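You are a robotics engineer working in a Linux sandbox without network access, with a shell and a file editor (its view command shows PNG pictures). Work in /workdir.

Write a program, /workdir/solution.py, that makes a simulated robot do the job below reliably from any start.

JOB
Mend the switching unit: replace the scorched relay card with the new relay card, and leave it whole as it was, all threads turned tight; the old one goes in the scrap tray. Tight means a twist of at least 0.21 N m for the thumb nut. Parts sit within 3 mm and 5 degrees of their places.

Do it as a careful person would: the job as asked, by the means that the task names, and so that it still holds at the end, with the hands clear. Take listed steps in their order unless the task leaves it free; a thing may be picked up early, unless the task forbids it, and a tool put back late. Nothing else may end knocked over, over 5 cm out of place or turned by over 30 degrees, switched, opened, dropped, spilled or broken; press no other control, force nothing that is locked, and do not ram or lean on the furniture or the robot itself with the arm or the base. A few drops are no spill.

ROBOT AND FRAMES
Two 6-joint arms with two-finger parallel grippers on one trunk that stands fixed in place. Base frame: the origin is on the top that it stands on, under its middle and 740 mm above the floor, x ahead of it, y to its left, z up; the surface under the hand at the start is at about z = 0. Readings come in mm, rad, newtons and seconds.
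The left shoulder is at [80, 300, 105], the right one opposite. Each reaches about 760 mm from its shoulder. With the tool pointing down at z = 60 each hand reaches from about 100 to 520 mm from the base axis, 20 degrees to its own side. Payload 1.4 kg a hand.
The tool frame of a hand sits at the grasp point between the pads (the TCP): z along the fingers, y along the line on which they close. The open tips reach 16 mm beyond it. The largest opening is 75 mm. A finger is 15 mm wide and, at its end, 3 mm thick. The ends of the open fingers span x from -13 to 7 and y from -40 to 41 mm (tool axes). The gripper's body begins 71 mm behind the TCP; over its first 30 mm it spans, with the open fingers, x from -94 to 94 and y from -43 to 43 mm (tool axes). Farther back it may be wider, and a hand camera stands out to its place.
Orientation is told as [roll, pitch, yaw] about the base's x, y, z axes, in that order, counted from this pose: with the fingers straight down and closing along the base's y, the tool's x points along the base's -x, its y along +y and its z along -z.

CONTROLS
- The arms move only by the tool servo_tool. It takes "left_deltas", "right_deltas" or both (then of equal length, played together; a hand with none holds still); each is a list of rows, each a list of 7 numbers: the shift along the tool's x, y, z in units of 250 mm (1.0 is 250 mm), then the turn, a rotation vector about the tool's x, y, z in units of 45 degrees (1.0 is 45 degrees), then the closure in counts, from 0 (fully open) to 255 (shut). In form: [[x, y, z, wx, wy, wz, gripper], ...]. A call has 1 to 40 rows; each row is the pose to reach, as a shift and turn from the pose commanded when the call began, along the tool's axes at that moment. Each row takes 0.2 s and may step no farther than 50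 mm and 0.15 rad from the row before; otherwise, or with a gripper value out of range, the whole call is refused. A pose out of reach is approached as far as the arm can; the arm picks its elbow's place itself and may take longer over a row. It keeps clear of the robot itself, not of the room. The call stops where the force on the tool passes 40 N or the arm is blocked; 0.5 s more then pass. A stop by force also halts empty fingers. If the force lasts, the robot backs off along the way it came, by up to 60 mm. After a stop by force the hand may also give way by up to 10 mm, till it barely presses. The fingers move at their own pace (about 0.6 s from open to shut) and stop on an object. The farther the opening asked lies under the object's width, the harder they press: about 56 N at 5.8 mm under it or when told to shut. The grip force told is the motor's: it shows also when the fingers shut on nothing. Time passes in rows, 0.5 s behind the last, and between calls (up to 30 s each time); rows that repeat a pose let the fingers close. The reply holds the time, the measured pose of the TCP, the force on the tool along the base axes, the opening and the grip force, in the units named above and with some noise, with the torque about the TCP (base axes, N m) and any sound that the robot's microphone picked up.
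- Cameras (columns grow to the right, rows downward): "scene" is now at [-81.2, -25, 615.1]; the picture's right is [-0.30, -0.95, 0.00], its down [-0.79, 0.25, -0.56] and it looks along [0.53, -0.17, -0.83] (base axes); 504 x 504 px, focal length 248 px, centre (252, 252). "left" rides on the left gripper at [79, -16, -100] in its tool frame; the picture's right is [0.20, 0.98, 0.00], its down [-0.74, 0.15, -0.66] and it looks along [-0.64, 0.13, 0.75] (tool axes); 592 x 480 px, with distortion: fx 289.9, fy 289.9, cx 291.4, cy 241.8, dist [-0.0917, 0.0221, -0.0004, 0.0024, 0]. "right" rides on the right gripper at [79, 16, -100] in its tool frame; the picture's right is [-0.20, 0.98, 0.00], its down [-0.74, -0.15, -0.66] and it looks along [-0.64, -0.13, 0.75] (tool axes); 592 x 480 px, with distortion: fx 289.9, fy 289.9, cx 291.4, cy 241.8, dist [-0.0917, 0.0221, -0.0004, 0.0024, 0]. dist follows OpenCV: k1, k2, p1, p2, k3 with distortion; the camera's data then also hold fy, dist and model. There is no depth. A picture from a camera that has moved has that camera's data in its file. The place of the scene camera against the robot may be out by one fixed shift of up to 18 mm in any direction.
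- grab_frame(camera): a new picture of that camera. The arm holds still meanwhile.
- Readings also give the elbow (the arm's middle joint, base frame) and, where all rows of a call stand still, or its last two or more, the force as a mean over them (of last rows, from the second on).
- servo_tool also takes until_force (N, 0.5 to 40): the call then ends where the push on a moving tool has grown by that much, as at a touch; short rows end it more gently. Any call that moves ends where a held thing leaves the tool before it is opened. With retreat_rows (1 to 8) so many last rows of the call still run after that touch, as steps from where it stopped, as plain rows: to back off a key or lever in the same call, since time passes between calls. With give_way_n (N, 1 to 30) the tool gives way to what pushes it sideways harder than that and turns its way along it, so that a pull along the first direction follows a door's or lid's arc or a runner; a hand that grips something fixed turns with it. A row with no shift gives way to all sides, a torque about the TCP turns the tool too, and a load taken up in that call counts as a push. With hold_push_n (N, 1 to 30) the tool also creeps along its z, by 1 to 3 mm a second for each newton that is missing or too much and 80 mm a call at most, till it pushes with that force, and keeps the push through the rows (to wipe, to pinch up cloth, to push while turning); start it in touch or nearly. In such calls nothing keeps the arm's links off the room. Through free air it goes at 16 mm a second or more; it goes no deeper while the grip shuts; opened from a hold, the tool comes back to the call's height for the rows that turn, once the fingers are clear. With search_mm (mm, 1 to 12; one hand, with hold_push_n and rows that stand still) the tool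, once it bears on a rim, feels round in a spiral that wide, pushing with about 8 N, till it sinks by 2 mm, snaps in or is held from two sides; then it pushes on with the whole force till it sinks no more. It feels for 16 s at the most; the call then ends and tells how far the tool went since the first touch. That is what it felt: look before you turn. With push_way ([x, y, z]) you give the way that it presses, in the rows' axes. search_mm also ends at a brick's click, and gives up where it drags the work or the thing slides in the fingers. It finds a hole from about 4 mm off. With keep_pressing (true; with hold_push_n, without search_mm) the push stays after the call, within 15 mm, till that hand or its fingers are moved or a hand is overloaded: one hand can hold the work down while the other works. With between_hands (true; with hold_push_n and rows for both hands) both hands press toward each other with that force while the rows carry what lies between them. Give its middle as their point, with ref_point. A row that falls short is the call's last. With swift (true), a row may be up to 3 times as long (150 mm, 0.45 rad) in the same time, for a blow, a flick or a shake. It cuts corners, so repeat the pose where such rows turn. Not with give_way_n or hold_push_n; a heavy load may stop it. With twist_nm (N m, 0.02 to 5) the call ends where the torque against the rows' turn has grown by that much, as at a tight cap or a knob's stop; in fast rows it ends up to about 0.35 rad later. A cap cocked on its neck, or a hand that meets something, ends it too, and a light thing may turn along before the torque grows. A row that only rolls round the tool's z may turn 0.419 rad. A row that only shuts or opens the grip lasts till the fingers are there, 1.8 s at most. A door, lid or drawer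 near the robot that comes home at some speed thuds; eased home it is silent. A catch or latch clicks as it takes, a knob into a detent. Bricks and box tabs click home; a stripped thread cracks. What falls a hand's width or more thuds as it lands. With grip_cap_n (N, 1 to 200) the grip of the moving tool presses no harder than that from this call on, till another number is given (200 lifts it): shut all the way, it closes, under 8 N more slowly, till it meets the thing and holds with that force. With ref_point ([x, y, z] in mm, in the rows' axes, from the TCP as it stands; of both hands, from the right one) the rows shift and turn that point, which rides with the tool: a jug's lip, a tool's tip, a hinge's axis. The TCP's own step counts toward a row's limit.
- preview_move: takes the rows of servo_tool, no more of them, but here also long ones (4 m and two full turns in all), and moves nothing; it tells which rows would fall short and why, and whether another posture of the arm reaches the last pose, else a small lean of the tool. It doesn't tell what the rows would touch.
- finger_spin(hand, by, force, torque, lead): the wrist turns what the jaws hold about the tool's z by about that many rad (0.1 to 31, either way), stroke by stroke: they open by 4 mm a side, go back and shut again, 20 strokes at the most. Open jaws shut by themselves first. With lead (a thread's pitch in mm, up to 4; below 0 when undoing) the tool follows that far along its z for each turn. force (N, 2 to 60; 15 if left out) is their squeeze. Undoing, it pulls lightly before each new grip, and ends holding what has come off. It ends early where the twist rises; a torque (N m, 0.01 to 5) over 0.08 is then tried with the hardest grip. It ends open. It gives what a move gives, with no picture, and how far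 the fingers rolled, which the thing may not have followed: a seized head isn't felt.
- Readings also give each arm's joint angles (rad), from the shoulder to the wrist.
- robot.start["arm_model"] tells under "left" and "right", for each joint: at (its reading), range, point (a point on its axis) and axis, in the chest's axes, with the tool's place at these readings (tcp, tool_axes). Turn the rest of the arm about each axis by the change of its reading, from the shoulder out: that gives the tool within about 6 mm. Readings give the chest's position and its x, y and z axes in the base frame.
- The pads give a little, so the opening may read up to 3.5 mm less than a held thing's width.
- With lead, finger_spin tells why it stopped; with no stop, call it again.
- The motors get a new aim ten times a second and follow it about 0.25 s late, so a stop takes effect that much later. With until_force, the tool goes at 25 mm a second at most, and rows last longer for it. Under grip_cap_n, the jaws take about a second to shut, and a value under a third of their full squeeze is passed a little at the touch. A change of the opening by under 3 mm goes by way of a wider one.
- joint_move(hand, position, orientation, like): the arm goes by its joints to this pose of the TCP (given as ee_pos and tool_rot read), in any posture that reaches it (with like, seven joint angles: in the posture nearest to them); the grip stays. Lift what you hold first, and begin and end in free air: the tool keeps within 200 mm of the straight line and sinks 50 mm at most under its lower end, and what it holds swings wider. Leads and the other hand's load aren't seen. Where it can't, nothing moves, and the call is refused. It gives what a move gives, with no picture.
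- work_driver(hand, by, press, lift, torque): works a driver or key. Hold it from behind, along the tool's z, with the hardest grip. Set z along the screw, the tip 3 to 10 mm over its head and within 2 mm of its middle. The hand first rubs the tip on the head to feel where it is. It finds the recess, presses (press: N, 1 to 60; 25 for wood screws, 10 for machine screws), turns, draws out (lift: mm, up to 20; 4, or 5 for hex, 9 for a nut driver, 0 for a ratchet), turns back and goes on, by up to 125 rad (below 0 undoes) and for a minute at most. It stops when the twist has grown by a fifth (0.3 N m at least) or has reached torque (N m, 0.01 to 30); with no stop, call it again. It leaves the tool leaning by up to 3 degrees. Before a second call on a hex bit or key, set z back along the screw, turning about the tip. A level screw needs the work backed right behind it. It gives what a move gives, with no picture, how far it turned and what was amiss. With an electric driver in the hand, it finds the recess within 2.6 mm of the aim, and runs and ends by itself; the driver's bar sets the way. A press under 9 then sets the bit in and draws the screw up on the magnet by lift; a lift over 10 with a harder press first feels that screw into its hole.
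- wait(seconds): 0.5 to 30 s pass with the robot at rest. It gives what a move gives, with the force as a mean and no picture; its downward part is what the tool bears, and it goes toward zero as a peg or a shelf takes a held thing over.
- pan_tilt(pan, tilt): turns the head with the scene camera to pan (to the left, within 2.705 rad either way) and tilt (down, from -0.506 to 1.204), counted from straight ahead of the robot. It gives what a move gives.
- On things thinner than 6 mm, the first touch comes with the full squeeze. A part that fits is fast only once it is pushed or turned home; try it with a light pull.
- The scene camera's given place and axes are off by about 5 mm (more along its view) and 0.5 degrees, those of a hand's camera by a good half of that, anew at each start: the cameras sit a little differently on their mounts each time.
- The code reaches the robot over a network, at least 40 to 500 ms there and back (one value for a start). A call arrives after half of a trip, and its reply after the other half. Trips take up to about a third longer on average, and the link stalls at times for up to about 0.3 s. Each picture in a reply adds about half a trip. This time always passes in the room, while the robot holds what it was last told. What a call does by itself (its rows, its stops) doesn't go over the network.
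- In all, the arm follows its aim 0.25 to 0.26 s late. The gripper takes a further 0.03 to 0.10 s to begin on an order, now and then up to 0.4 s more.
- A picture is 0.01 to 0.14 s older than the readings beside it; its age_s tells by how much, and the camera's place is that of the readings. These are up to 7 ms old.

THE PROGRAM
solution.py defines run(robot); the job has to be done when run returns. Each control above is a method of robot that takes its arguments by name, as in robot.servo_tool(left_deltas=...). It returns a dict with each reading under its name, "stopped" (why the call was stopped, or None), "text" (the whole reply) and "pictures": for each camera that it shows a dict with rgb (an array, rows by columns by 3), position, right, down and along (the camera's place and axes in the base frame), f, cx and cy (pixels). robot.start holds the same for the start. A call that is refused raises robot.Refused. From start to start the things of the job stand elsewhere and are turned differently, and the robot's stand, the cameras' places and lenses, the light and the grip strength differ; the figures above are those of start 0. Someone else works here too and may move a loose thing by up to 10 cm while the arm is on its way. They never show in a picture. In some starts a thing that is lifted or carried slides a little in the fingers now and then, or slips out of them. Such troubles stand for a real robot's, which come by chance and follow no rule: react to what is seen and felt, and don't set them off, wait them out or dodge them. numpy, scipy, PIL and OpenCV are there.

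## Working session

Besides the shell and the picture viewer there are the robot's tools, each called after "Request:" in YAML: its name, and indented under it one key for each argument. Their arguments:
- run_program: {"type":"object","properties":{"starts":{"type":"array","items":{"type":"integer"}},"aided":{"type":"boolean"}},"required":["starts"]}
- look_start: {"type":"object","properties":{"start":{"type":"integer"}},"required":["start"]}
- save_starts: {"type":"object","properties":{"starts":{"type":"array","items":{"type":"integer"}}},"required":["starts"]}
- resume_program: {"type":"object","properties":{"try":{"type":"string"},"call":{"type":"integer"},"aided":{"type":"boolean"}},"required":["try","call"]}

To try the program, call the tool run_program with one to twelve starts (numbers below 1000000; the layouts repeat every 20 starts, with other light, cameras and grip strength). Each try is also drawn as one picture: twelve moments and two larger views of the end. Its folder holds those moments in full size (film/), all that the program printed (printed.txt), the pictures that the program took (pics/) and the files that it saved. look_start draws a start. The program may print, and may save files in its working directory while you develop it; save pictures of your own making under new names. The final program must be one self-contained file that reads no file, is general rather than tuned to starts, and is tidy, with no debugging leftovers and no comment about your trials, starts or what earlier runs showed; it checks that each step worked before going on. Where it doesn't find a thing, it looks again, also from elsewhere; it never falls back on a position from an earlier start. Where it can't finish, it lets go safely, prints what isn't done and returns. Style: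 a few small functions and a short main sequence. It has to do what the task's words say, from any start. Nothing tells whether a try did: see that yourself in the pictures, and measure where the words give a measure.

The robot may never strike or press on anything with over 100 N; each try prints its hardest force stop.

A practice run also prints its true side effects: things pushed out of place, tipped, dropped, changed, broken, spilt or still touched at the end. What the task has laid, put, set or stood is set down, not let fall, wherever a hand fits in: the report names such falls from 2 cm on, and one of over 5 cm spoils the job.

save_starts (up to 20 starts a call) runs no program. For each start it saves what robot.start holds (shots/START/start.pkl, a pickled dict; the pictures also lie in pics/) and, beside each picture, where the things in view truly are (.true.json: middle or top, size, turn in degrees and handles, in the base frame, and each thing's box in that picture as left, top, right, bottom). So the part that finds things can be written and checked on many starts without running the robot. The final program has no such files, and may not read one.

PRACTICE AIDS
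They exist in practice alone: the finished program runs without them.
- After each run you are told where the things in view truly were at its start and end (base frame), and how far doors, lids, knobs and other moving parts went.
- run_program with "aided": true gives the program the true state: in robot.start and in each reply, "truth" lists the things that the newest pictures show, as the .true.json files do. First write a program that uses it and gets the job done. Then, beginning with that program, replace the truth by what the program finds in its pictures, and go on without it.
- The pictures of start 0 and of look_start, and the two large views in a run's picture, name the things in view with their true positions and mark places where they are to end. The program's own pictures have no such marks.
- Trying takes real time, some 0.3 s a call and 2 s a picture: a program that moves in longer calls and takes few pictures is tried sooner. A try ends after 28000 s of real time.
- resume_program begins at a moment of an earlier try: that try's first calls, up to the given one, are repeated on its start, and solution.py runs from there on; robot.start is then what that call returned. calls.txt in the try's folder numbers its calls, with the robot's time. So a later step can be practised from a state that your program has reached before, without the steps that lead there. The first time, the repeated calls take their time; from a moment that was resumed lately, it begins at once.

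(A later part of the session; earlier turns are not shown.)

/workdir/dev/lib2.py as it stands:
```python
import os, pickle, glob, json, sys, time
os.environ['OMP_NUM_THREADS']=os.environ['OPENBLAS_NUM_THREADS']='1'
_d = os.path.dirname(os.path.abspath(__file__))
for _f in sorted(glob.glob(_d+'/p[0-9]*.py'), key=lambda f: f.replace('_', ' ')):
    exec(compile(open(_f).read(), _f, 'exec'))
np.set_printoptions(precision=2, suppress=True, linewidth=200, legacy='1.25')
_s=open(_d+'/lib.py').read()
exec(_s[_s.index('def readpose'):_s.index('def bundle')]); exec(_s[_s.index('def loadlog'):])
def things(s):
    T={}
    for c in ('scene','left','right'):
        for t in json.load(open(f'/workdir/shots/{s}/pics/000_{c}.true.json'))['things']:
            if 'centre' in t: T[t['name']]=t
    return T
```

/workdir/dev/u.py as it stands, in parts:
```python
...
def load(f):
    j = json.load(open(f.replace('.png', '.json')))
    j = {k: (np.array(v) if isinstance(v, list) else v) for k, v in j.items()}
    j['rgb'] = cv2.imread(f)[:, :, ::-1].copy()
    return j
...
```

```bash
cd /workdir/runs; sed -i 's/move<pass_through<//; s/stopped in row \([0-9]*\) ([a-z]* hand): the force on the tool changed.*/TOUCH \1/' 010*/dev.txt; awk '/step 3/,/step 4/' 010_start7/dev.txt | cut -c1-130 | sed -n '5,60p'; awk '/step 5/,/step 7/' 010_start4/dev.txt | cut -c1-170; cd ../dev; python3 - <<'E'
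from lib2 import *
L=pickle.load(open('/workdir/runs/010_start4/log.pkl','rb'))
print([(i,t['centre'][0]) for i,e in enumerate(L) for t in e['truth'] if t['name']=='leaflet'])
E
```

```text
26 t65 L travel 23 [339.  196.1 121.8   0.6   0.4  84.5] F [-4.3, 1.7, -2.0] Mz -0.08 op 47.8  
27 t66 L go 1 [342.6 191.1 112.8  -0.5   0.2  84.4] F [-1.0, 1.0, 2.1] Mz -0.03 op 47.8  
28 t66 L go 1 [341.6 193.5 110.3  -0.1   0.1  84.7] F [-1.2, -2.0, 0.8] Mz 0.06 op 47.8  
29 PIC 8 left look<unscrew
     unit q0.87 n220 innov [-1.5 -1.2 -0.2  0.2 -0.4 -0.2]
     left thumb nut q0.96 n92 [-0.5 97.8 71.9 -0.5 -0.4  0. ] d [-0.5 -0.2 -0.1 -0.5 -0.4  0. ] err [-0.6 -0.2 -0. ] true yaw 0.0 
30 t74 L go 31 [ 341.6  194.7  109.2   -0.2    0.1 -125.5] F [5.6, -2.5, 2.5] Mz 0.1 op 47.8  
31 PIC 9 left look<unscrew
     unit q0.79 n358 innov [-1.6  1.9 -1.5 -0.6 -0.1  0.4]
     left thumb nut q0.97 n95 [-0.4 98.2 71.4  0.  -0.8  0. ] d [ 0.1  0.4 -0.4  0.5 -0.4  0. ] err [-0.5  0.2 -0.5] true yaw 0.0 
32 t75 L go 2 [ 341.4  195.6   93.7    0.1   -0.3 -125.6] F [2.9, -3.6, 2.4] Mz 0.06 op 47.8  
33 t76 L go 1 [ 340.2  192.7   90.3    0.1    0.2 -126.3] F [2.2, -0.9, 1.3] Mz -0.01 op 47.8  
34 t76 L go 1 [ 340.4  194.2   89.7   -0.     0.1 -125.9] F [-1.4, 0.7, 0.3] Mz -0.06 op 47.8  
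35 t80 L unscrew 11 [340.9 194.5  92.6   0.2  -0.1  83.8] F [-0.8, 2.4, -0.7] Mz -0.09 op 28.3  
36 t83 L unscrew 12 [ 341.8  193.8   89.4    0.1   -0.3 -124.3] F [-0.8, 0.1, -1.0] Mz 0.07 op 48.3  
37 t84 L go 1 [ 340.7  194.    90.7   -0.4    0.  -125.4] F [3.0, -0.1, 0.5] Mz 0.07 op 48.3  
38 t87 L unscrew 11 [342.  194.4  93.8  -0.   -0.4  83.7] F [7.1, -2.7, 2.6] Mz -0.12 op 26.7  
39 t90 L unscrew 12 [ 340.1  193.9   92.9    0.5   -0.4 -125.3] F [4.6, -2.7, 1.9] Mz 0.06 op 47.8  
40 t91 L go 1 [ 340.3  194.3   92.8    0.2   -0.1 -125.5] F [-4.5, 2.7, -1.6] Mz 0.1 op 47.8  
41 t94 L unscrew 11 [341.5 194.3  95.8   0.1  -0.3  83.7] F [3.7, 0.5, 1.7] Mz -0.11 op 28.4  
42 t97 L unscrew 12 [ 343.6  193.7   90.6    0.2   -0.  -125.3] F [4.5, -3.3, 2.3] Mz 0.06 op 47.4  
43 t98 L go 1 [ 340.6  194.    92.6    0.1   -0.  -125.5] F [2.3, -0.4, 0.5] Mz -0.04 op 47.4  
44 t101 L unscrew 11 [341.7 193.7  95.1  -0.2  -0.2  84.2] F [7.9, -3.0, 2.3] Mz -0.06 op 28.5  
45 t104 L unscrew 12 [ 339.2  193.2   93.1   -0.5   -0.3 -125.4] F [1.3, -0.4, -0.6] Mz 0.08 op 48.1  
46 t105 L go 1 [ 341.1  194.2   92.9   -0.1   -0.2 -125.7] F [-2.9, 1.0, -0.9] Mz 0.12 op 48.1  
47 t108 L unscrew 11 [341.7 194.7  95.6  -0.2  -0.5  84. ] F [-0.2, -1.5, 0.5] Mz -0.12 op 26.8  
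48 t111 L unscrew 12 [ 340.3  193.7   94.9    0.4   -0.2 -125.3] F [4.6, -2.2, 1.4] Mz 0.06 op 47.9  
49 t112 L go 1 [ 340.5  193.5   95.2    0.2    0.  -125.6] F [-1.3, 1.4, -1.2] Mz -0.03 op 47.9  
50 t115 L unscrew 11 [341.6 194.6  98.   -0.3   0.   83.5] F [6.3, -2.2, 4.4] Mz -0.1 op 28.5  
51 t118 L unscrew 12 [ 340.9  193.5   91.9   -0.6   -0.2 -124.9] F [-2.3, 1.2, -2.1] Mz 0.1 op 47.6  
52 t119 L go 1 [ 341.8  193.2   94.5    0.1   -0.2 -125.6] F [1.3, -1.4, -0.5] Mz 0.02 op 47.6  
53 t122 L unscrew 11 [341.9 194.8  97.7  -0.3  -0.5  83.9] F [8.4, -2.9, 2.7] Mz -0.09 op 28.3  
54 t125 L unscrew 12 [ 339.6  194.8   96.3    0.1   -0.5 -125.2] F [2.7, -0.8, 0.9] Mz 0.1 op 48.0  
55 t126 L go 1 [ 340.2  194.9   96.5    0.1   -0.1 -125.4] F [-0.7, 0.2, -0.2] Mz -0.01 op 48.0  
56 t129 L unscrew 11 [341.6 193.4  99.    0.   -0.4  83.9] F [6.2, -1.9, 3.3] Mz -0.13 op 26.9  
57 t132 L unscrew 12 [ 341.4  193.    93.3   -0.4   -0.1 -125.4] F [2.5, -1.0, -0.7] Mz 0.06 op 48.1  
58 t133 L go 1 [ 340.4  194.5   95.1    0.2   -0.1 -125.6] F [4.3, -3.7, 0.6] Mz 0.1 op 48.1  
59 t134 L go 1 [ 339.8  194.4   95.9   -0.    -0.1 -125.7] F [-0.3, -0.8, -1.1] Mz 0.02 op 48.1  
60 t135 L go 1 [ 342.2  193.    99.     0.5    0.  -125.8] F [-0.7, 0.7, -0.5] Mz 0.03 op 48.1  
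61 t138 L unscrew 11 [341.7 194.1 101.9  -0.2  -0.2  83.9] F [5.0, -2.5, 2.2] Mz -0.12 op 28.7  
62 t139 L go 3 [339.8 193.5 102.2   0.4  -0.4  84. ] F [-4.9, 0.3, -10.0] Mz -0.07 op 28.7  
63 t140 L go 3 [340.3 194.7 102.8   1.2  -0.4  84.1] F [-6.8, -2.4, -17.2] Mz 0.03 op 28.7  
64 t142 L go 3 [340.5 194.6 103.7   2.1  -0.5  84.3] F [-1.8, -5.7, -22.3] Mz -0.03 op 28.7  
65 t142 L travel 18 [342.4 194.4 102.6   3.   -0.9  83.9] F [4.9, -0.3, 3.5] Mz -0.02 op 28.8  stopped in row 2 (left hand): the f
!!!! TROUBLE the left hand was stopped in row 2 (left hand): the force on the tool passed its limit at 42 N (the readings are from
Traceback (most recent call last):
  File "solution.py", line 1103, in run
    try: _run(spy)
         ~~~~^^^^^
  File "solution.py", line 1029, in run
    step(job, *what)
    ~~~~^^^^^^^^^^^^
  File "solution.py", line 1092, in wrapped_step
    try: return f(job, *a)
                ~^^^^^^^^^
  File "solution.py", line 992, in unscrew
==== step 5 lay_aside guard call 137 real 160 cpu 19
138 t291 R rest 11 [ 216.1 -469.5  171.9   -0.1   -3.9  -47.7] F [1.3, -0.6, 1.6] Mz 0.03 op 43.0  
139 PIC 17 scene survey<lay_aside
     unit q0.89 n545 innov [ 0.5 -0.1 -2.4  0.  -0.  -0. ]
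140 t297 R travel 25 [ 243.3 -148.3  118.9    0.7    0.    89.9] F [-2.6, -3.4, -2.8] Mz 0.06 op 74.8  
141 t298 R go 1 [ 248.1 -145.5  130.2   -0.5   -0.6   90.7] F [-1.5, -1.0, -3.2] Mz -0.07 op 74.8  
142 PIC 18 right look<pick<lay_aside
     unit q0.87 n532 innov [-0.4  0.3  0.   0.1 -0.3 -0.2]
     guard q1.00 n270 [ 0.1  0.4 62.9  0.2  0.2  0.1] d [ 0.1  0.4 -1.1  0.2  0.2  0.1] err [ 0.1  0.4 -1.1] true yaw 0.0 tilt 0
143 t299 R go 3 [ 245.6 -147.3   95.6   -0.     0.1   90.3] F [1.3, 0.3, 1.7] Mz 0.0 op 74.8  
144 t300 R go 1 [ 246.4 -147.1   93.    -0.     0.1   90.2] F [-0.5, -0.1, 1.1] Mz 0.0 op 74.8  
145 PIC 19 right look<pick<lay_aside
     unit q0.85 n491 innov [-0.1  0.   0.3 -0.2 -0.1  0.4]
     guard q1.00 n240 [ 0.1  0.4 62.7  0.   0.2  0. ] d [ 0.   0.  -0.2 -0.1  0.  -0. ] err [ 0.1  0.4 -1.3] true yaw 0.0 tilt 0
146 t302 R go 2 [ 247.8 -145.9   79.4    0.2   -0.1   90.6] F [-0.2, 0.3, 1.6] Mz -0.01 op 74.8  
147 t302 R go 1 [ 246.8 -146.3   78.4    0.4   -0.1   90.3] F [2.3, 2.7, 2.3] Mz 0.0 op 74.8  
148 t303 R go 1 [ 245.1 -147.9   76.2    0.5    0.1   89.9] F [3.2, 5.1, 1.2] Mz -0.06 op 74.8  
149 t305 R jaws<take_hold<pick 1 [ 245.  -147.4   76.8    0.3    0.    90.1] F [0.4, -0.4, -0.3] Mz 0.04 op 55.1  
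150 t307 R go 7 [ 245.  -147.8  104.8    0.7    0.4   90.1] F [0.1, -1.1, -3.5] Mz 0.03 op 55.1  
151 t308 R go 1 [ 245.1 -147.4  110.     0.3   -0.1   90. ] F [-0.9, -0.6, -3.2] Mz 0.04 op 55.1  
152 t310 R travel 9 [ 123.8 -107.   119.7    0.1   -0.2   90.3] F [2.2, 2.3, -1.0] Mz 0.07 op 55.1  
153 t312 R go 5 [ 125.7 -103.9   50.7   -0.2   -0.2   90. ] F [-0.8, 0.1, 0.4] Mz -0.02 op 55.1  
154 PIC 20 right look<set_down<lay_aside
     guard q0.95 n218 [-119.8   45.4   36.     0.1   -0.5   -0.2] d [-1.1  0.8 -0.8 -0.1 -0.2 -0.1] err [ 0.1  1.4 -2. ] true yaw 0.0 tilt 1
     unit q0.95 n152 innov [ 0.5 -1.   0.  -0.1  0.1  0.1]
155 t313 R go 3 [ 125.9 -107.6   21.9    0.     0.2   90.1] F [0.8, 4.7, 0.0] Mz -0.06 op 55.1  
156 t314 R move<set_down<lay_aside 7 [ 125.4 -107.6   14.9    0.2    0.1   90.1] F [-1.2, 5.5, 0.0] Mz -0.05 op 55.1  TOUCH 5
157 t316 R jaws<let_go<set_down 1 [ 126.3 -107.6   15.2    0.1    0.1   90.2] F [-0.7, 1.2, -0.1] Mz -0.03 op 71.5  
158 t317 R go 3 [ 127.2 -107.4   47.5    0.    -0.    90.2] F [-0.4, -0.4, -2.2] Mz -0.06 op 71.5  
159 PIC 21 right look<set_down<lay_aside
     unit q0.92 n143 innov [ 0.3  1.4 -0.1  0.2  0.2  0. ]
     guard q1.00 n296 [-120.3   41.8   -0.7    0.4    0.5   -0. ] d [ 0.1  0.2 -0.7  0.6  0.5  0.1] err [ 0.7 -0.3 -0.7] true yaw 0.0 tilt 0
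==== step 6 lay_aside left link plug call 159 real 175 cpu 21
160 t323 R rest 26 [ 214.1 -470.1  170.1    0.3   -3.5  -47.5] F [1.3, 1.3, -0.7] Mz 0.07 op 71.5  
161 PIC 22 scene survey<lay_aside
     unit q0.97 n603 innov [ 0.3  0.1 -1.9  0.  -0.   0. ]
162 t329 R travel 24 [247.1 -56.2 119.9   0.5 -13.9  89.6] F [-3.0, -3.9, -2.3] Mz -0.11 op 75.0  
163 t329 R go 1 [247.1 -52.1 117.4  -0.1 -14.4  90.4] F [3.0, 5.5, 3.6] Mz 0.02 op 75.0  
164 PIC 23 right look<pick<lay_aside
     unit q0.94 n283 innov [-0.5 -0.8  1.5 -0.4 -0.2  0.1]
     left link plug q0.93 n131 [ 0.3 52.1 36.9 -0.4 -0.2  0.4] d [ 0.3  0.1 -0.1 -0.4 -0.2  0.4] err [ 0.2  0.2 -0.1] true yaw 0.0 tilt 0
165 t331 R go 3 [243.4 -52.3  86.6  -0.2 -13.5  91. ] F [0.9, -0.1, 2.1] Mz 0.01 op 41.2  
166 t332 R go 1 [245.5 -52.3  85.3  -0.4 -13.7  90.9] F [0.1, -1.1, 1.5] Mz -0.05 op 41.2  
167 PIC 24 right look<pick<lay_aside
     unit q0.92 n259 innov [-0.6 -0.2 -0.5  0.2  0.1  0. ]
     left link plug q0.95 n135 [ 0.2 51.7 37.  -0.5 -0.1  0.3] d [-0.  -0.4  0.1 -0.1  0.  -0.1] err [ 0.2 -0.1  0. ] true yaw 0.0 tilt 0
168 t333 R go 3 [246.7 -53.7  65.6   0.1 -13.7  90.3] F [-0.1, 0.8, 1.5] Mz 0.01 op 41.2  
169 t334 R go 1 [246.9 -54.4  63.6   0.1 -13.4  90.5] F [3.3, 5.5, 1.7] Mz 0.02 op 41.2  
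170 t335 R go 1 [246.2 -54.2  63.4   0.1 -13.4  90.7] F [-0.9, -0.8, -0.7] Mz 0.07 op 41.2  
171 t336 R jaws<take_hold<pick 1 [245.2 -54.4  63.4   0.1 -13.3  90.6] F [0.2, -0.9, 0.2] Mz 0.0 op 23.2  
172 t337 R go 4 [244.9 -54.2  78.6   0.1 -13.1  90.7] F [0.9, -0.1, -1.3] Mz -0.02 op 23.2 pop 
173 t340 R travel 9 [161.8 104.8 135.3   0.1 -14.1  90.5] F [-0.4, -1.3, -0.4] Mz 0.04 op 23.2  
174 t341 R go 5 [159.7 102.7  63.2   0.4 -13.5  90.1] F [0.1, 1.4, 1.4] Mz 0.01 op 23.2  
175 PIC 25 right look<set_down<lay_aside
     left link plug q0.94 n125 [-85.4 211.5  36.    0.    0.5   0.3] d [-0.9  2.1 -0.8  0.3  0.3  0.4] err [-0.3  1.5  0. ] true yaw 0.0 tilt 0
     unit q0.98 n31 innov [ 0.4 -1.1 -0.1 -0.   0.  -0.1]
176 t343 R go 3 [161.9 101.9  33.8  -0.2 -13.7  89.9] F [-0.5, 0.7, 1.6] Mz 0.01 op 23.2  
177 t345 R move<set_down<lay_aside 7 [160.4 101.1  27.5  -0.1 -13.6  89.9] F [0.7, -0.3, -0.3] Mz 0.02 op 23.2  TOUCH 7
178 t346 R jaws<let_go<set_down 1 [160.4 101.1  27.4  -0.  -13.6  90. ] F [0.0, -1.6, -1.4] Mz 0.03 op 39.0  
179 t347 R go 3 [159.6 102.3  56.6   0.  -13.1  90. ] F [-0.1, -4.3, -2.3] Mz 0.04 op 39.0  
180 t348 R go 1 [160.7 101.4  65.5  -0.4 -14.1  90. ] F [-0.1, 0.6, -0.5] Mz 0.0 op 39.0  
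181 PIC 26 right look<set_down<lay_aside
     unit q0.98 n33 innov [ 0.1 -1.  -0.2 -0.   0.1 -0.2]
     left link plug q0.87 n132 [-83.3 209.8  -0.3   0.   -0.7  -0.4] d [ 1.2 -0.2 -0.6 -0.2 -0.7 -0.4] err [ 0.5  1.8 -0.3] true yaw -1.0 tilt 0
==== step 7 lay_aside right link plug call 181 real 191 cpu 22
[(0, 448.0), (1, 448.0), (2, 448.0), (3, 448.0), (4, 448.0), (5, 448.0), (6, 448.0), (7, 448.0), (8, 448.0), (9, 448.0), (10, 448.0), (11, 448.0), (12, 448.0), (13, 448.0), (14, 448.0), (15, 448.0), (16, 453.0), (17, 453.0), (18, 453.0), (19, 453.0), (20, 453.0), (21, 453.0), (22, 453.0), (23, 453.0), (24, 453.0), (25, 453.0), (26, 453.0), (27, 453.0), (28, 453.0), (29, 453.0), (30, 453.0), (31, 453.0), (32, 453.0), (33, 453.0), (34, 453.0), (35, 453.0), (36, 453.0), (37, 453.0)]
```

```bash
cd /workdir/dev; ls -la; wc -l p*.py harness.py; cat mk.sh; cat p1_geom.py p2_models.py
```

```text
total 20320
drwxr-xr-x 2 agent agent     4096 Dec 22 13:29 .
drwxr-xr-x 7 agent agent     4096 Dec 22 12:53 ..
-rw-r--r-- 1 agent agent     1333 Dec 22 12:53 base.py
-rw-r--r-- 1 agent agent     1287 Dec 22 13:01 e1.py
-rw-r--r-- 1 agent agent     1782 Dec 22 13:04 e2.py
-rw-r--r-- 1 agent agent     2149 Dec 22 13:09 e3.py
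-rw-r--r-- 1 agent agent     4699 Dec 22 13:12 e4.py
-rw-r--r-- 1 agent agent     5430 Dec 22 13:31 harness.py
-rw-r--r-- 1 agent agent     4829 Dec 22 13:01 lib.py
-rw-r--r-- 1 agent agent      699 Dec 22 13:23 lib2.py
-rw-r--r-- 1 agent agent      239 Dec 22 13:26 mk.sh
-rw-r--r-- 1 agent agent      152 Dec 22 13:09 mkx.sh
-rw-r--r-- 1 agent agent     3958 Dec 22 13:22 models.py
-rw-r--r-- 1 agent agent     3640 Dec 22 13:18 models_old.py
-rw-r--r-- 1 agent agent      833 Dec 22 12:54 mont.py
-rw-r--r-- 1 agent agent     1373 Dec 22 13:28 o0
-rw-r--r-- 1 agent agent     1319 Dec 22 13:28 o1
-rw-r--r-- 1 agent agent     5024 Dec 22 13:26 p1_geom.py
-rw-r--r-- 1 agent agent     3961 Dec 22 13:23 p2_models.py
-rw-r--r-- 1 agent agent     8365 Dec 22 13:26 p3_vision.py
-rw-r--r-- 1 agent agent     3504 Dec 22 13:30 p3b_chart.py
-rw-r--r-- 1 agent agent     4307 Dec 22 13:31 p4_arm.py
-rw-r--r-- 1 agent agent     5039 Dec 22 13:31 p5_hand.py
-rw-r--r-- 1 agent agent    19261 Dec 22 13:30 p6_job.py
-rw-r--r-- 1 agent agent     1079 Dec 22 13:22 par.json
-rw-r--r-- 1 agent agent      825 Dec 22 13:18 par_old.json
-rw-r--r-- 1 agent agent     1497 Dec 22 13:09 start_model.py
-rw-r--r-- 1 agent agent      907 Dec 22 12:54 t1.py
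-rw-r--r-- 1 agent agent     1391 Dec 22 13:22 t10.out
-rw-r--r-- 1 agent agent     2581 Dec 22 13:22 t10.py
-rw-r--r-- 1 agent agent     1304 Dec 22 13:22 t11.py
-rw-r--r-- 1 agent agent     1196 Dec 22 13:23 t12.py
-rw-r--r-- 1 agent agent     1292 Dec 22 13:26 t13.py
-rw-r--r-- 1 agent agent      330 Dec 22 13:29 t14.py
-rw-r--r-- 1 agent agent      797 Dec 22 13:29 t15.py
-rw-r--r-- 1 agent agent     1858 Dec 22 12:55 t2.py
-rw-r--r-- 1 agent agent     1512 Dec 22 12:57 t3.py
-rw-r--r-- 1 agent agent     1450 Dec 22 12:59 t4.py
-rw-r--r-- 1 agent agent     1135 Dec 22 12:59 t5.py
-rw-r--r-- 1 agent agent      903 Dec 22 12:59 t6.py
-rw-r--r-- 1 agent agent     1518 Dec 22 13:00 t7.py
-rw-r--r-- 1 agent agent     1756 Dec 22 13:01 t8.py
-rw-r--r-- 1 agent agent     1152 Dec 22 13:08 t9.py
-rw-r--r-- 1 agent agent     1051 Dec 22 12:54 u.py
-rw-r--r-- 1 agent agent 20555084 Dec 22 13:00 u3.pkl
-rw-r--r-- 1 agent agent      316 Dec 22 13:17 v1.py
-rw-r--r-- 1 agent agent      251 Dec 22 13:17 v2.py
-rw-r--r-- 1 agent agent      582 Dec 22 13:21 v3.py
-rw-r--r-- 1 agent agent     4602 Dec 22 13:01 x_hand.py
  135 p1_geom.py
   75 p2_models.py
  148 p3_vision.py
   65 p3b_chart.py
   88 p4_arm.py
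  106 p5_hand.py
  412 p6_job.py
   75 harness.py
 1104 total
cd /workdir/dev
(cat p1_geom.py p2_models.py p3_vision.py p3b_chart.py p4_arm.py p5_hand.py p6_job.py; echo; echo "CFG = dict($1)"; cat harness.py $2) > ../solution.py
python3 -c "import ast;ast.parse(open('/workdir/solution.py').read())"
"""Mends the switching unit: opens it, swaps the scorched relay card for the new one and closes it again.

The arms' readings are too coarse for this work, so each hand is guided by its own camera: shape models of
the unit and of its parts are fitted to the edges in the picture. Lengths are in mm, poses are 4 x 4 matrices.
"""
import cv2
import numpy as np
from scipy import ndimage
from scipy.optimize import least_squares
from scipy.spatial import ConvexHull
from scipy.spatial.transform import Rotation


# ---------------------------------------------------------------- poses

def pose(x=0.0, y=0.0, z=0.0, yaw=0.0, pitch=0.0, roll=0.0):
    """Pose from a place and from angles in degrees."""
    T = np.eye(4)
    T[:3, :3] = Rotation.from_euler("xyz", [roll, pitch, yaw], degrees=True).as_matrix()
    T[:3, 3] = x, y, z
    return T


def twist(step):
    """Pose from a shift and a rotation vector in degrees."""
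    T = np.eye(4)
    T[:3, :3] = cv2.Rodrigues(np.radians(step[3:6]))[0]
    T[:3, 3] = step[:3]
    return T


def untwist(T):
    return np.r_[T[:3, 3], Rotation.from_matrix(T[:3, :3]).as_rotvec(degrees=True)]


def inv(T):
    return np.linalg.inv(T)


def carry(T, points):
    return np.asarray(points, float) @ T[:3, :3].T + T[:3, 3]


def gap(A, B):
    """Shift and turn, along the outer axes, that lead from pose A to pose B."""
    return np.r_[B[:3, 3] - A[:3, 3], untwist(B @ inv(A))[3:]]


def moved(T, step):
    """The pose shifted and turned about its own origin, along the outer axes."""
    out = twist(np.r_[step, np.zeros(6 - len(step))])
    out[:3, :3] = out[:3, :3] @ T[:3, :3]
    out[:3, 3] += T[:3, 3]
    return out


def raised(T, height):
    return moved(T, [0, 0, height])


def yaw_of(T):
    return np.degrees(np.arctan2(-T[0, 1], T[1, 1]))


def tilt_of(T):
    return np.degrees(np.arccos(np.clip(T[2, 2], -1, 1)))


def wrapped(angle, period=360):
    return (angle + period / 2) % period - period / 2


def axes_change(frame, T):
    """Turns a small step along the axes of frame into the same step along those of T."""
    return np.array([untwist(inv(T) @ frame @ twist(step) @ inv(frame) @ T) for step in 0.01 * np.eye(6)]).T / 0.01


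def norm(vector):
    return np.linalg.norm(vector, axis=-1)


# ---------------------------------------------------------------- shapes

def box(xs, ys, zs):
    return np.array([(x, y, z) for x in xs for y in ys for z in zs], float)


def disc(x, y, radius, zs, sides=24):
    angles = np.arange(sides) * 2 * np.pi / sides
    return np.array([(x + radius * np.cos(a), y + radius * np.sin(a), z) for a in angles for z in zs])


class Shape:
    """Convex pieces, each given as (corners, colour, weight of its outline), with points along their edges."""

    def __init__(self, pieces, spacing=2.0, clear=False):
        self.clear = clear
        self.colours = np.array([colour for _, colour, _ in pieces], float)
        self.corners = np.vstack([corners for corners, _, _ in pieces])
        planes, marks = [], []
        for index, (corners, _, weight) in enumerate(pieces):
            hull = ConvexHull(corners)
            planes.append(np.unique(hull.equations.round(6), axis=0))
            for i, j in [(i, j) for i, near in enumerate(hull.neighbors) for j in near if i < j and weight]:
                first, second = hull.equations[[i, j], :3]
                if first @ second < 0.9999:
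                    a, b = corners[np.intersect1d(hull.simplices[i], hull.simplices[j])]
                    count = max(1, round(norm(b - a) / spacing))
                    marks += [np.r_[a + (b - a) * (k + 0.5) / count, (b - a) / norm(b - a), first, second, index, weight]
                              for k in range(count)]
        self.planes = np.vstack(planes).astype(np.float32)
        self.starts = np.cumsum([0] + [len(p) for p in planes[:-1]])
        self.marks = np.array(marks).reshape(-1, 14)

    def outline(self, eye):
        """Points, directions, piece numbers and weights along the pieces' outlines as seen from eye."""
        m = self.marks
        sight = m[:, :3] - eye
        m = m[(np.sum(sight * m[:, 6:9], 1) < 0) != (np.sum(sight * m[:, 9:12], 1) < 0)]
        return m[:, :3], m[:, 3:6], m[:, 12].astype(int), m[:, 13]

    def cast(self, eye, rays):
        """Depth and number of the first piece that each ray meets."""
        slope = rays.astype(np.float32) @ self.planes[:, :3].T + np.float32(1e-9)
        depth = -(self.planes[:, :3] @ eye + self.planes[:, 3]).astype(np.float32) / slope
        enter = np.maximum.reduceat(np.where(slope < 0, depth, 0), self.starts, axis=1)
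        leave = np.minimum.reduceat(np.where(slope > 0, depth, np.inf), self.starts, axis=1)
        enter[enter >= leave] = np.inf
        return enter.min(1), enter.argmin(1)

    def clearance(self, points):
        """About how far the nearest of the points stays from the shape."""
        return np.maximum.reduceat(points @ self.planes[:, :3].T + self.planes[:, 3], self.starts, axis=1).min()


BENCH, BLACK, WHITE, STEEL, GLASS = (120, 155, 120), (42, 42, 50), (210, 205, 200), (150, 148, 140), (185, 188, 195)
RED, BRASS, GREEN, ORANGE, YELLOW = (200, 55, 45), (200, 170, 80), (45, 125, 70), (220, 150, 55), (190, 165, 40)
SOOT, SHADE, FINGER = (45, 35, 30), (20, 35, 28), (62, 62, 60)
STUD_Y, STUD_TOP = 98, 85
TIP = 14.8  # the fingertips' reach beyond the TCP


def placed(pieces, T):
    return [(carry(T, corners), colour, weight) for corners, colour, weight in pieces]


def unit_pieces():
    """The bare unit, long side along y: base, plate, the card's key, pillars, studs, sockets and corner brackets."""
    pieces = [(box((-53.3, 53.3), (-123.3, 123.3), (0, 20.3)), STEEL, 0),
              (box((-52.3, 52.3), (-122.3, 122.3), (20.3, 23.8)), BLACK, 1),
              (box((22, 33), (-29.1, -19), (23.8, 34.5)), YELLOW, 1)]
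    for end in (-1, 1):
        pieces += [(disc(0, end * STUD_Y, 10, (23.8, 64)), STEEL, 0.7),
                   (disc(0, end * STUD_Y, 4, (64, STUD_TOP), 12), STEEL, 0.5),
                   (box((-12.3, 12.3), (end * 57.2, end * 71), (23.8, 43.1)), WHITE, 1)]
        for side in (-1, 1):
            pieces += [(box((side * 32.5, side * 28.1), (end * 36.2, end * 55.4), (23.8, 34.5)), WHITE, 1),
                       (box((side * 32.5, side * 14.1), (end * 51, end * 55.4), (23.8, 34.5)), WHITE, 1)]
    return pieces


def card_pieces(scorched=False):
    """A relay card: the board with its notch, three relays with their chips, and two sockets."""
    pieces = [(box(xs, ys, zs), colour, 1) for zs, colour in (((0, 5.9), SHADE), ((5.9, 7.3), GREEN))
              for xs, ys in (((-27.2, 20.2), (-50.1, 50.1)), ((20.2, 27.2), (-50.1, -30.2)), ((20.2, 27.2), (-18, 50.1)))]
    for y in (-19.1, 0, 19.1):
        pieces += [(box((-12, 16), (y - 7.3, y + 7.3), (7.3, 22.5)), SOOT if scorched and y >= 0 else ORANGE, 1),
                   (box((-22.7, -18), (y - 2.4, y + 3.2), (7.3, 8)), BLACK, 0 if scorched else 1)]
    for y in (-47, 33.2):
        pieces += [(box(xs, y + np.array(ys), (7.3, 13.3)), WHITE, 1) for xs, ys in
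                   (((-12, 12), (0, 1.9)), ((-12, 12), (11.9, 13.8)), ((-12, -10.1), (0, 13.8)), ((10.1, 12), (0, 13.8)))]
    return pieces + [(disc(0, 8, 25, (7.3, 7.4)), SOOT, 0)] * scorched


def plug_pieces():
    body = [(box((-11.6, 11.6), (-18.5, 18.5), (7.8, 26)), GREEN, 1)]
    tongues = [(box((-9, 9), (y - 3.5, y + 3.5), (0, 7.8)), GREEN, 0.5) for y in (-12, 12)]
    return body + tongues + [(disc(x, y, 2.3, (26, 26.1), 10), WHITE, 1) for x in (-6, 0, 6) for y in (-12, 12)]


def guard_pieces():
    return [(box((-28, 28), (-116, 116), (0, 8)), GLASS, 1)]


def nut_pieces():
    return [(disc(0, 0, 14.3, (4.3, 14), 36), RED, 1), (disc(0, 0, 10.8, (0, 4.3)), RED, 0.3),
            (disc(0, 0, 6, (14, 14.1)), BRASS, 1), (disc(0, 0, 4.2, (14.1, 14.2)), SOOT, 0.5)]


def tray_pieces():
    return [(np.vstack([disc(x, y, 10, (0, 30), 12) for x in (-50, 50) for y in (-75, 75)]), RED, 1)]


def leaflet_pieces(height):
    """The leaflet's face, which leans back, up to this height."""
    return [(np.vstack([box((0.58 * z, 0.58 * z + 4), (-211, 211), (z,)) for z in (0, height)]), WHITE, 1)]


def finger_pieces(opening, sign):
    """The two fingers and the gripper's body in the tool's frame; the hands are mirror images."""
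    pieces = []
    for side, root, thickness, slope in ((sign, -49.3, 23.1, 0.898), (-sign, -54.4, 25.4, 0.848)):
        levels = [(TIP, 6.03, 0.1, 2.89), (-10.7, 5.56, 0.66, 7.75), (root, 6.1, 3.6, thickness),
                  (-58, 6.1, 3.9, thickness), (-72, 6.1, 3.9, thickness)]
        rings = [box((front, -5.69 - slope * (TIP - z)), side * (opening / 2 + np.array([inner, outer])), (z,))
                 for z, front, inner, outer in levels]
        pieces += [(np.vstack(rings[k:k + 2]), FINGER, weight) for k, weight in enumerate((3, 1, 0.5, 0))]
    return pieces + [(box((-90, 8), (-62, 62), (-110, -64)), FINGER, 0)]
```

```bash
cd /workdir/dev; cat p3_vision.py p3b_chart.py
```

```text
# ---------------------------------------------------------------- fitting shapes to pictures

OPPONENT = np.array([[0.25, 0.25, 0.25], [1, -1, 0], [0.4, 0.4, -0.8]], np.float32).T


class View:
    """One picture with its lens. Poses here are in the camera's frame."""

    def __init__(self, picture):
        self.rgb = np.asarray(picture["rgb"])
        self.tones = cv2.GaussianBlur(self.rgb.astype(np.float32), (0, 0), 0.6) @ OPPONENT
        self.K = np.array([[picture["f"], 0, picture["cx"]], [0, picture.get("fy", picture["f"]), picture["cy"]], [0, 0, 1]])
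        self.dist = np.array(picture.get("dist", np.zeros(5)), float)
        self.told = pose(*picture["position"])
        self.told[:3, :3] = Rotation.from_matrix(np.c_[picture["right"], picture["down"], picture["along"]]).as_matrix()
        self.place, self.foreground = self.told, []
        self.shows_unit = self.shows_load = False

    def pixels(self, points):
        k1, k2, p1, p2, k3 = self.dist
        x, y = np.clip(points[:, :2] / np.maximum(points[:, 2:], 1e-3), -9, 9).T
        r2 = x * x + y * y
        radial = 1 + r2 * (k1 + r2 * (k2 + r2 * k3))
        bent = np.c_[x * radial + 2 * p1 * x * y + p2 * (r2 + 2 * x * x), y * radial + p1 * (r2 + 2 * y * y) + 2 * p2 * x * y]
        return bent * np.diag(self.K)[:2] + self.K[:2, 2]

    def rays(self, pixels):
        flat = cv2.undistortPoints(np.array(pixels, float).reshape(-1, 1, 2), self.K, self.dist)[:, 0]
        return np.c_[flat, np.ones(len(flat))]

    def shows(self, pixels, margin=3):
        return np.all((pixels > margin) & (pixels < np.array(self.rgb.shape[1::-1]) - 1 - margin), axis=-1)

    def sample(self, pixels):
        pixels = pixels.astype(np.float32)
        return cv2.remap(self.tones, pixels[..., 0], pixels[..., 1], cv2.INTER_CUBIC, borderMode=cv2.BORDER_REPLICATE)

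    def on_level(self, pixels, height):
        """Where the pixels' rays meet a level plane, in the base frame."""
        rays = self.rays(pixels) @ self.place[:3, :3].T
        return self.place[:3, 3] + rays * (height - self.place[2, 3]) / np.minimum(rays[:, 2:], -1e-3)


def render(scene, rays):
    """Colour, shape number and piece number seen along each ray; scene lists (shape, pose)."""
    depth, colour = np.full(len(rays), 1e9), np.tile(np.array(BENCH, float), (len(rays), 1))
    owner, piece = np.full(len(rays), -1), np.full(len(rays), -1)
    for number, (shape, T) in sorted(enumerate(scene), key=lambda entry: entry[1][0].clear):
        reach, which = shape.cast(inv(T)[:3, 3], rays @ T[:3, :3])
        near = reach < depth
        colour[near] += (shape.colours[which[near]] - colour[near]) * (0.55 if shape.clear else 1)
        if number == 0 or not shape.clear:
            depth[near], owner[near], piece[near] = reach[near], number, which[near]
    return colour, owner, piece


def expected_edges(view, shape, T, others):
    """The outline points that should show as edges: points, pixels, normals, steps in tone and weights."""
    points, along, piece, weight = shape.outline(inv(T)[:3, 3])
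    pixels = view.pixels(carry(T, points))
    normal = (view.pixels(carry(T, points + 0.2 * along)) - pixels)[:, ::-1] * [1, -1]
    weight = weight * np.clip(norm(normal) / 0.3, 0, 1)
    normal /= norm(normal)[:, None] + 1e-9
    keep = np.flatnonzero(view.shows(pixels) & (weight > 0.02))
    step = np.zeros((len(points), 3))
    if len(keep):
        sides = [render([(shape, T)] + others, view.rays(pixels[keep] + way * normal[keep])) for way in (-1.5, 1.5)]
        own = [(owner == 0) & (which == piece[keep]) for _, owner, which in sides]
        step[keep] = (sides[1][0] - sides[0][0]) @ OPPONENT
        cover = np.min([s.cast(inv(P)[:3, 3], view.rays(pixels[keep]) @ P[:3, :3])[0]
                        for s, P in [(shape, T)] + others if s is shape or not s.clear], axis=0)
        keep = keep[(own[0] != own[1]) & (norm(step[keep]) > 15) & (cover > carry(T, points[keep])[:, 2] - 2)]
    return points[keep], pixels[keep], normal[keep], step[keep], weight[keep]


def edge_strength(view, pixels, normal, step, span):
    """For each point, how well the picture shows its step in tone at each whole pixel along its normal."""
    line = pixels[:, None] + np.arange(-span - 1, span + 2)[:, None] * normal[:, None]
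    tones = np.mean([view.sample(line + k * (normal[:, ::-1] * [1, -1])[:, None]) for k in (-1, 0, 1)], axis=0)
    change = tones[:, 2:] - tones[:, :-2]
    strength = np.maximum(np.sum(change * (step / norm(step)[:, None])[:, None], 2), 0)
    return strength * (strength / (norm(change) + 1e-3)) / (0.4 * norm(step)[:, None] + 8)


def best_guess(strength, slopes, weight, offset):
    """The change of pose, in units of its spread, that lays most of the points on edges."""
    random, span = np.random.default_rng(0), strength.shape[1] // 2
    rows = random.permutation(len(weight))[:250]
    strength, slopes, weight = np.minimum(strength[rows], 0.6), slopes[rows], weight[rows] / weight[rows].sum()
    best = np.zeros((1, slopes.shape[1]))
    for scatter in (1.0, 0.45, 0.25, 0.12, 0.06):
        blur = max(0.7, scatter * span / 10)
        table = ndimage.gaussian_filter1d(ndimage.maximum_filter1d(strength, 1 + 2 * int(blur), axis=1), blur, axis=1)
        tries = np.vstack([best, best[np.arange(1500) % len(best)] + scatter * random.normal(size=(1500, best.shape[1]))])
        columns = np.clip(np.rint(tries @ slopes.T).astype(int) + span, 0, 2 * span)
        score = table[np.arange(len(rows)), columns] @ weight - 0.003 * np.sum((tries + offset) ** 2, 1)
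        best = tries[np.argsort(-score)[:25]]
    return best[0]


def nearest_edges(strength):
    """For each point the offset of the edge that lies nearest, and whether there is one."""
    span = strength.shape[1] // 2
    left, middle, right = strength[:, :-2], strength[:, 1:-1], strength[:, 2:]
    offsets = np.arange(1 - span, span) + 0.5 * (right - left) / np.maximum(2 * middle - left - right, 1e-6)
    merit = np.where((middle >= left) & (middle > right) & (middle > 0.15), middle / (1 + (offsets / 2.5) ** 2), 0)
    column = merit.argmax(1)
    found = merit.max(1) > 0
    return np.where(found, offsets[np.arange(len(column)), column], span), found


class Fit:
    """A shape's pose in a view. spread tells how far the guess may be off, along and about the shape's own axes."""

    def __init__(self, view, shape, guess, spread, others=(), searches=2):
        spread = np.diag(np.array(spread, float)) if np.ndim(spread) == 1 else spread
        self.pose, self.quality, self.count, self.information = guess, 0.0, 0, np.zeros((6, 6))
        state = np.zeros(6)
        for turn in range(searches + 3):
            points, pixels, normal, step, weight = expected_edges(view, shape, self.pose, list(others))
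            if len(points) < 10:
                self.quality = 0.0
                return
            slopes = np.array([np.sum((view.pixels(carry(self.pose @ twist(d), points)) - pixels) * normal, 1)
                               for d in 0.01 * np.eye(6)]).T / 0.01
            if turn < searches:
                narrow = 0.4 ** turn
                span = int(np.clip(2.5 * narrow * np.median(norm(slopes @ spread)), 5, 60))
                strength = edge_strength(view, pixels, normal, step, span)
                state += narrow * best_guess(strength, narrow * slopes @ spread, weight, 0 * state)
            else:
                offsets, found = nearest_edges(edge_strength(view, pixels, normal, step, 5))
                state = self.settle(state, slopes, spread, offsets, weight, found)
                self.debug = points, pixels, normal, offsets, found, weight
            self.pose = guess @ twist(spread @ state)

    def settle(self, state, slopes, spread, offsets, weight, found):
        """Robust least squares on the edges' offsets."""
        change, J = np.zeros(6), slopes @ spread
        for scale in (2.0, 1.2, 0.8, 0.6, 0.6):
            trust = weight * found / (1 + ((offsets - J @ change) / scale) ** 2)
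            change = np.linalg.solve(J.T * trust @ J + np.eye(6), J.T * trust @ offsets - state)
        good = found & (np.abs(offsets - J @ change) < 1.0)
        self.quality, self.count = weight[good].sum() / weight.sum(), int(good.sum())
        self.information = slopes.T * trust @ slopes
        return state + change


class Chart:
    """The bench from above, as one view shows it."""
    CELL = 3
    GRID = np.stack(np.meshgrid(np.arange(0, 630, CELL), np.arange(-660, 660, CELL), [0], indexing="ij"), -1)[:, :, 0]

    def __init__(self, view):
        self.view = view
        self.rays = carry(inv(view.place), self.GRID)
        pixels = view.pixels(self.rays.reshape(-1, 3)).reshape(*self.GRID.shape[:2], 2)
        self.tones, self.in_view = view.sample(pixels), view.shows(pixels)

    def cells(self, points):
        return np.rint((points[..., :2] - self.GRID[0, 0, :2]) / self.CELL).astype(np.int32)

    def outline(self, shape, T):
        """The cells behind the shape's corners."""
        eye, points = self.view.place[:3, 3], carry(T, shape.corners)
        return self.cells(eye + (points - eye) * eye[2] / (eye[2] - points[:, 2:]))

    def hidden(self, scene):
        mask = np.zeros(self.GRID.shape[:2], np.uint8)
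        for shape, T in scene:
            cv2.fillConvexPoly(mask, cv2.convexHull(self.outline(shape, T)[:, ::-1].copy()), 1)
        return mask > 0

    def bare(self):
        """The cells in which the bench's own green shows."""
        shade, hue = self.tones[..., 0], self.tones[..., 1:] / np.maximum(self.tones[..., :1], 1)
        green = (hue[..., 0] < -0.1) & (self.GRID[..., 0] < 400) & (np.abs(self.GRID[..., 1]) < 400)
        bare = (norm(hue - np.median(hue[green], axis=0)) < 0.15) & (shade > 0.55 * np.median(shade[green]))
        return np.pad(ndimage.median_filter(bare & self.in_view, 3)[1:-1, 1:-1], 1)

    def sides(self):
        """How far the bench reaches to the right and to the left."""
        across = self.GRID[0, ndimage.binary_opening(self.bare(), iterations=2).sum(0) > 15, 1]
        return across.min(), across.max()

    def likeness(self, shape, whole, T):
        """For each cell, how much it looks as if the shape, a telling part of the whole, stood there, turned as in T."""
        outline, origin = self.outline(shape, T), self.cells(T[:3, 3])
        low, high = np.maximum(outline.min(0) - 4, 0), outline.max(0) + 5
        window = np.s_[low[0]:high[0], low[1]:high[1]]
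        rays = self.rays[window]
        colour, owner, _ = render([(shape, inv(self.view.place) @ T)], rays.reshape(-1, 3))
        pattern = cv2.GaussianBlur(colour.reshape(rays.shape).astype(np.float32) @ OPPONENT, (0, 0), 1)
        own = owner.reshape(rays.shape[:2]) == 0
        mask = own | ndimage.binary_dilation(own, iterations=4) & ~self.hidden([(whole, T)])[window]
        padded = cv2.copyMakeBorder(self.tones, origin[0] - low[0], high[0] - origin[0],
                                    origin[1] - low[1], high[1] - origin[1], cv2.BORDER_REFLECT)
        score = cv2.matchTemplate(padded, pattern, cv2.TM_CCOEFF_NORMED, mask=mask.astype(np.uint8))
        return np.where(np.abs(score) <= 1, score, 0)[:self.GRID.shape[0], :self.GRID.shape[1]]

    def candidates(self, shape, whole, poses, allowed, count=3):
        """The likeliest places of the shape as (likeness, pose), best first."""
        scores = np.array([self.likeness(shape, whole, T) for T in poses])
        best, found = scores.max(0) * allowed, []
        for _ in range(count):
            cell = np.unravel_index(best.argmax(), best.shape)
            T = poses[scores[:, cell[0], cell[1]].argmax()].copy()
            T[:2, 3] = self.GRID[cell][:2]
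            found.append((best[cell], T))
            best[norm(self.GRID - self.GRID[cell]) < 25] = 0
        return found
```

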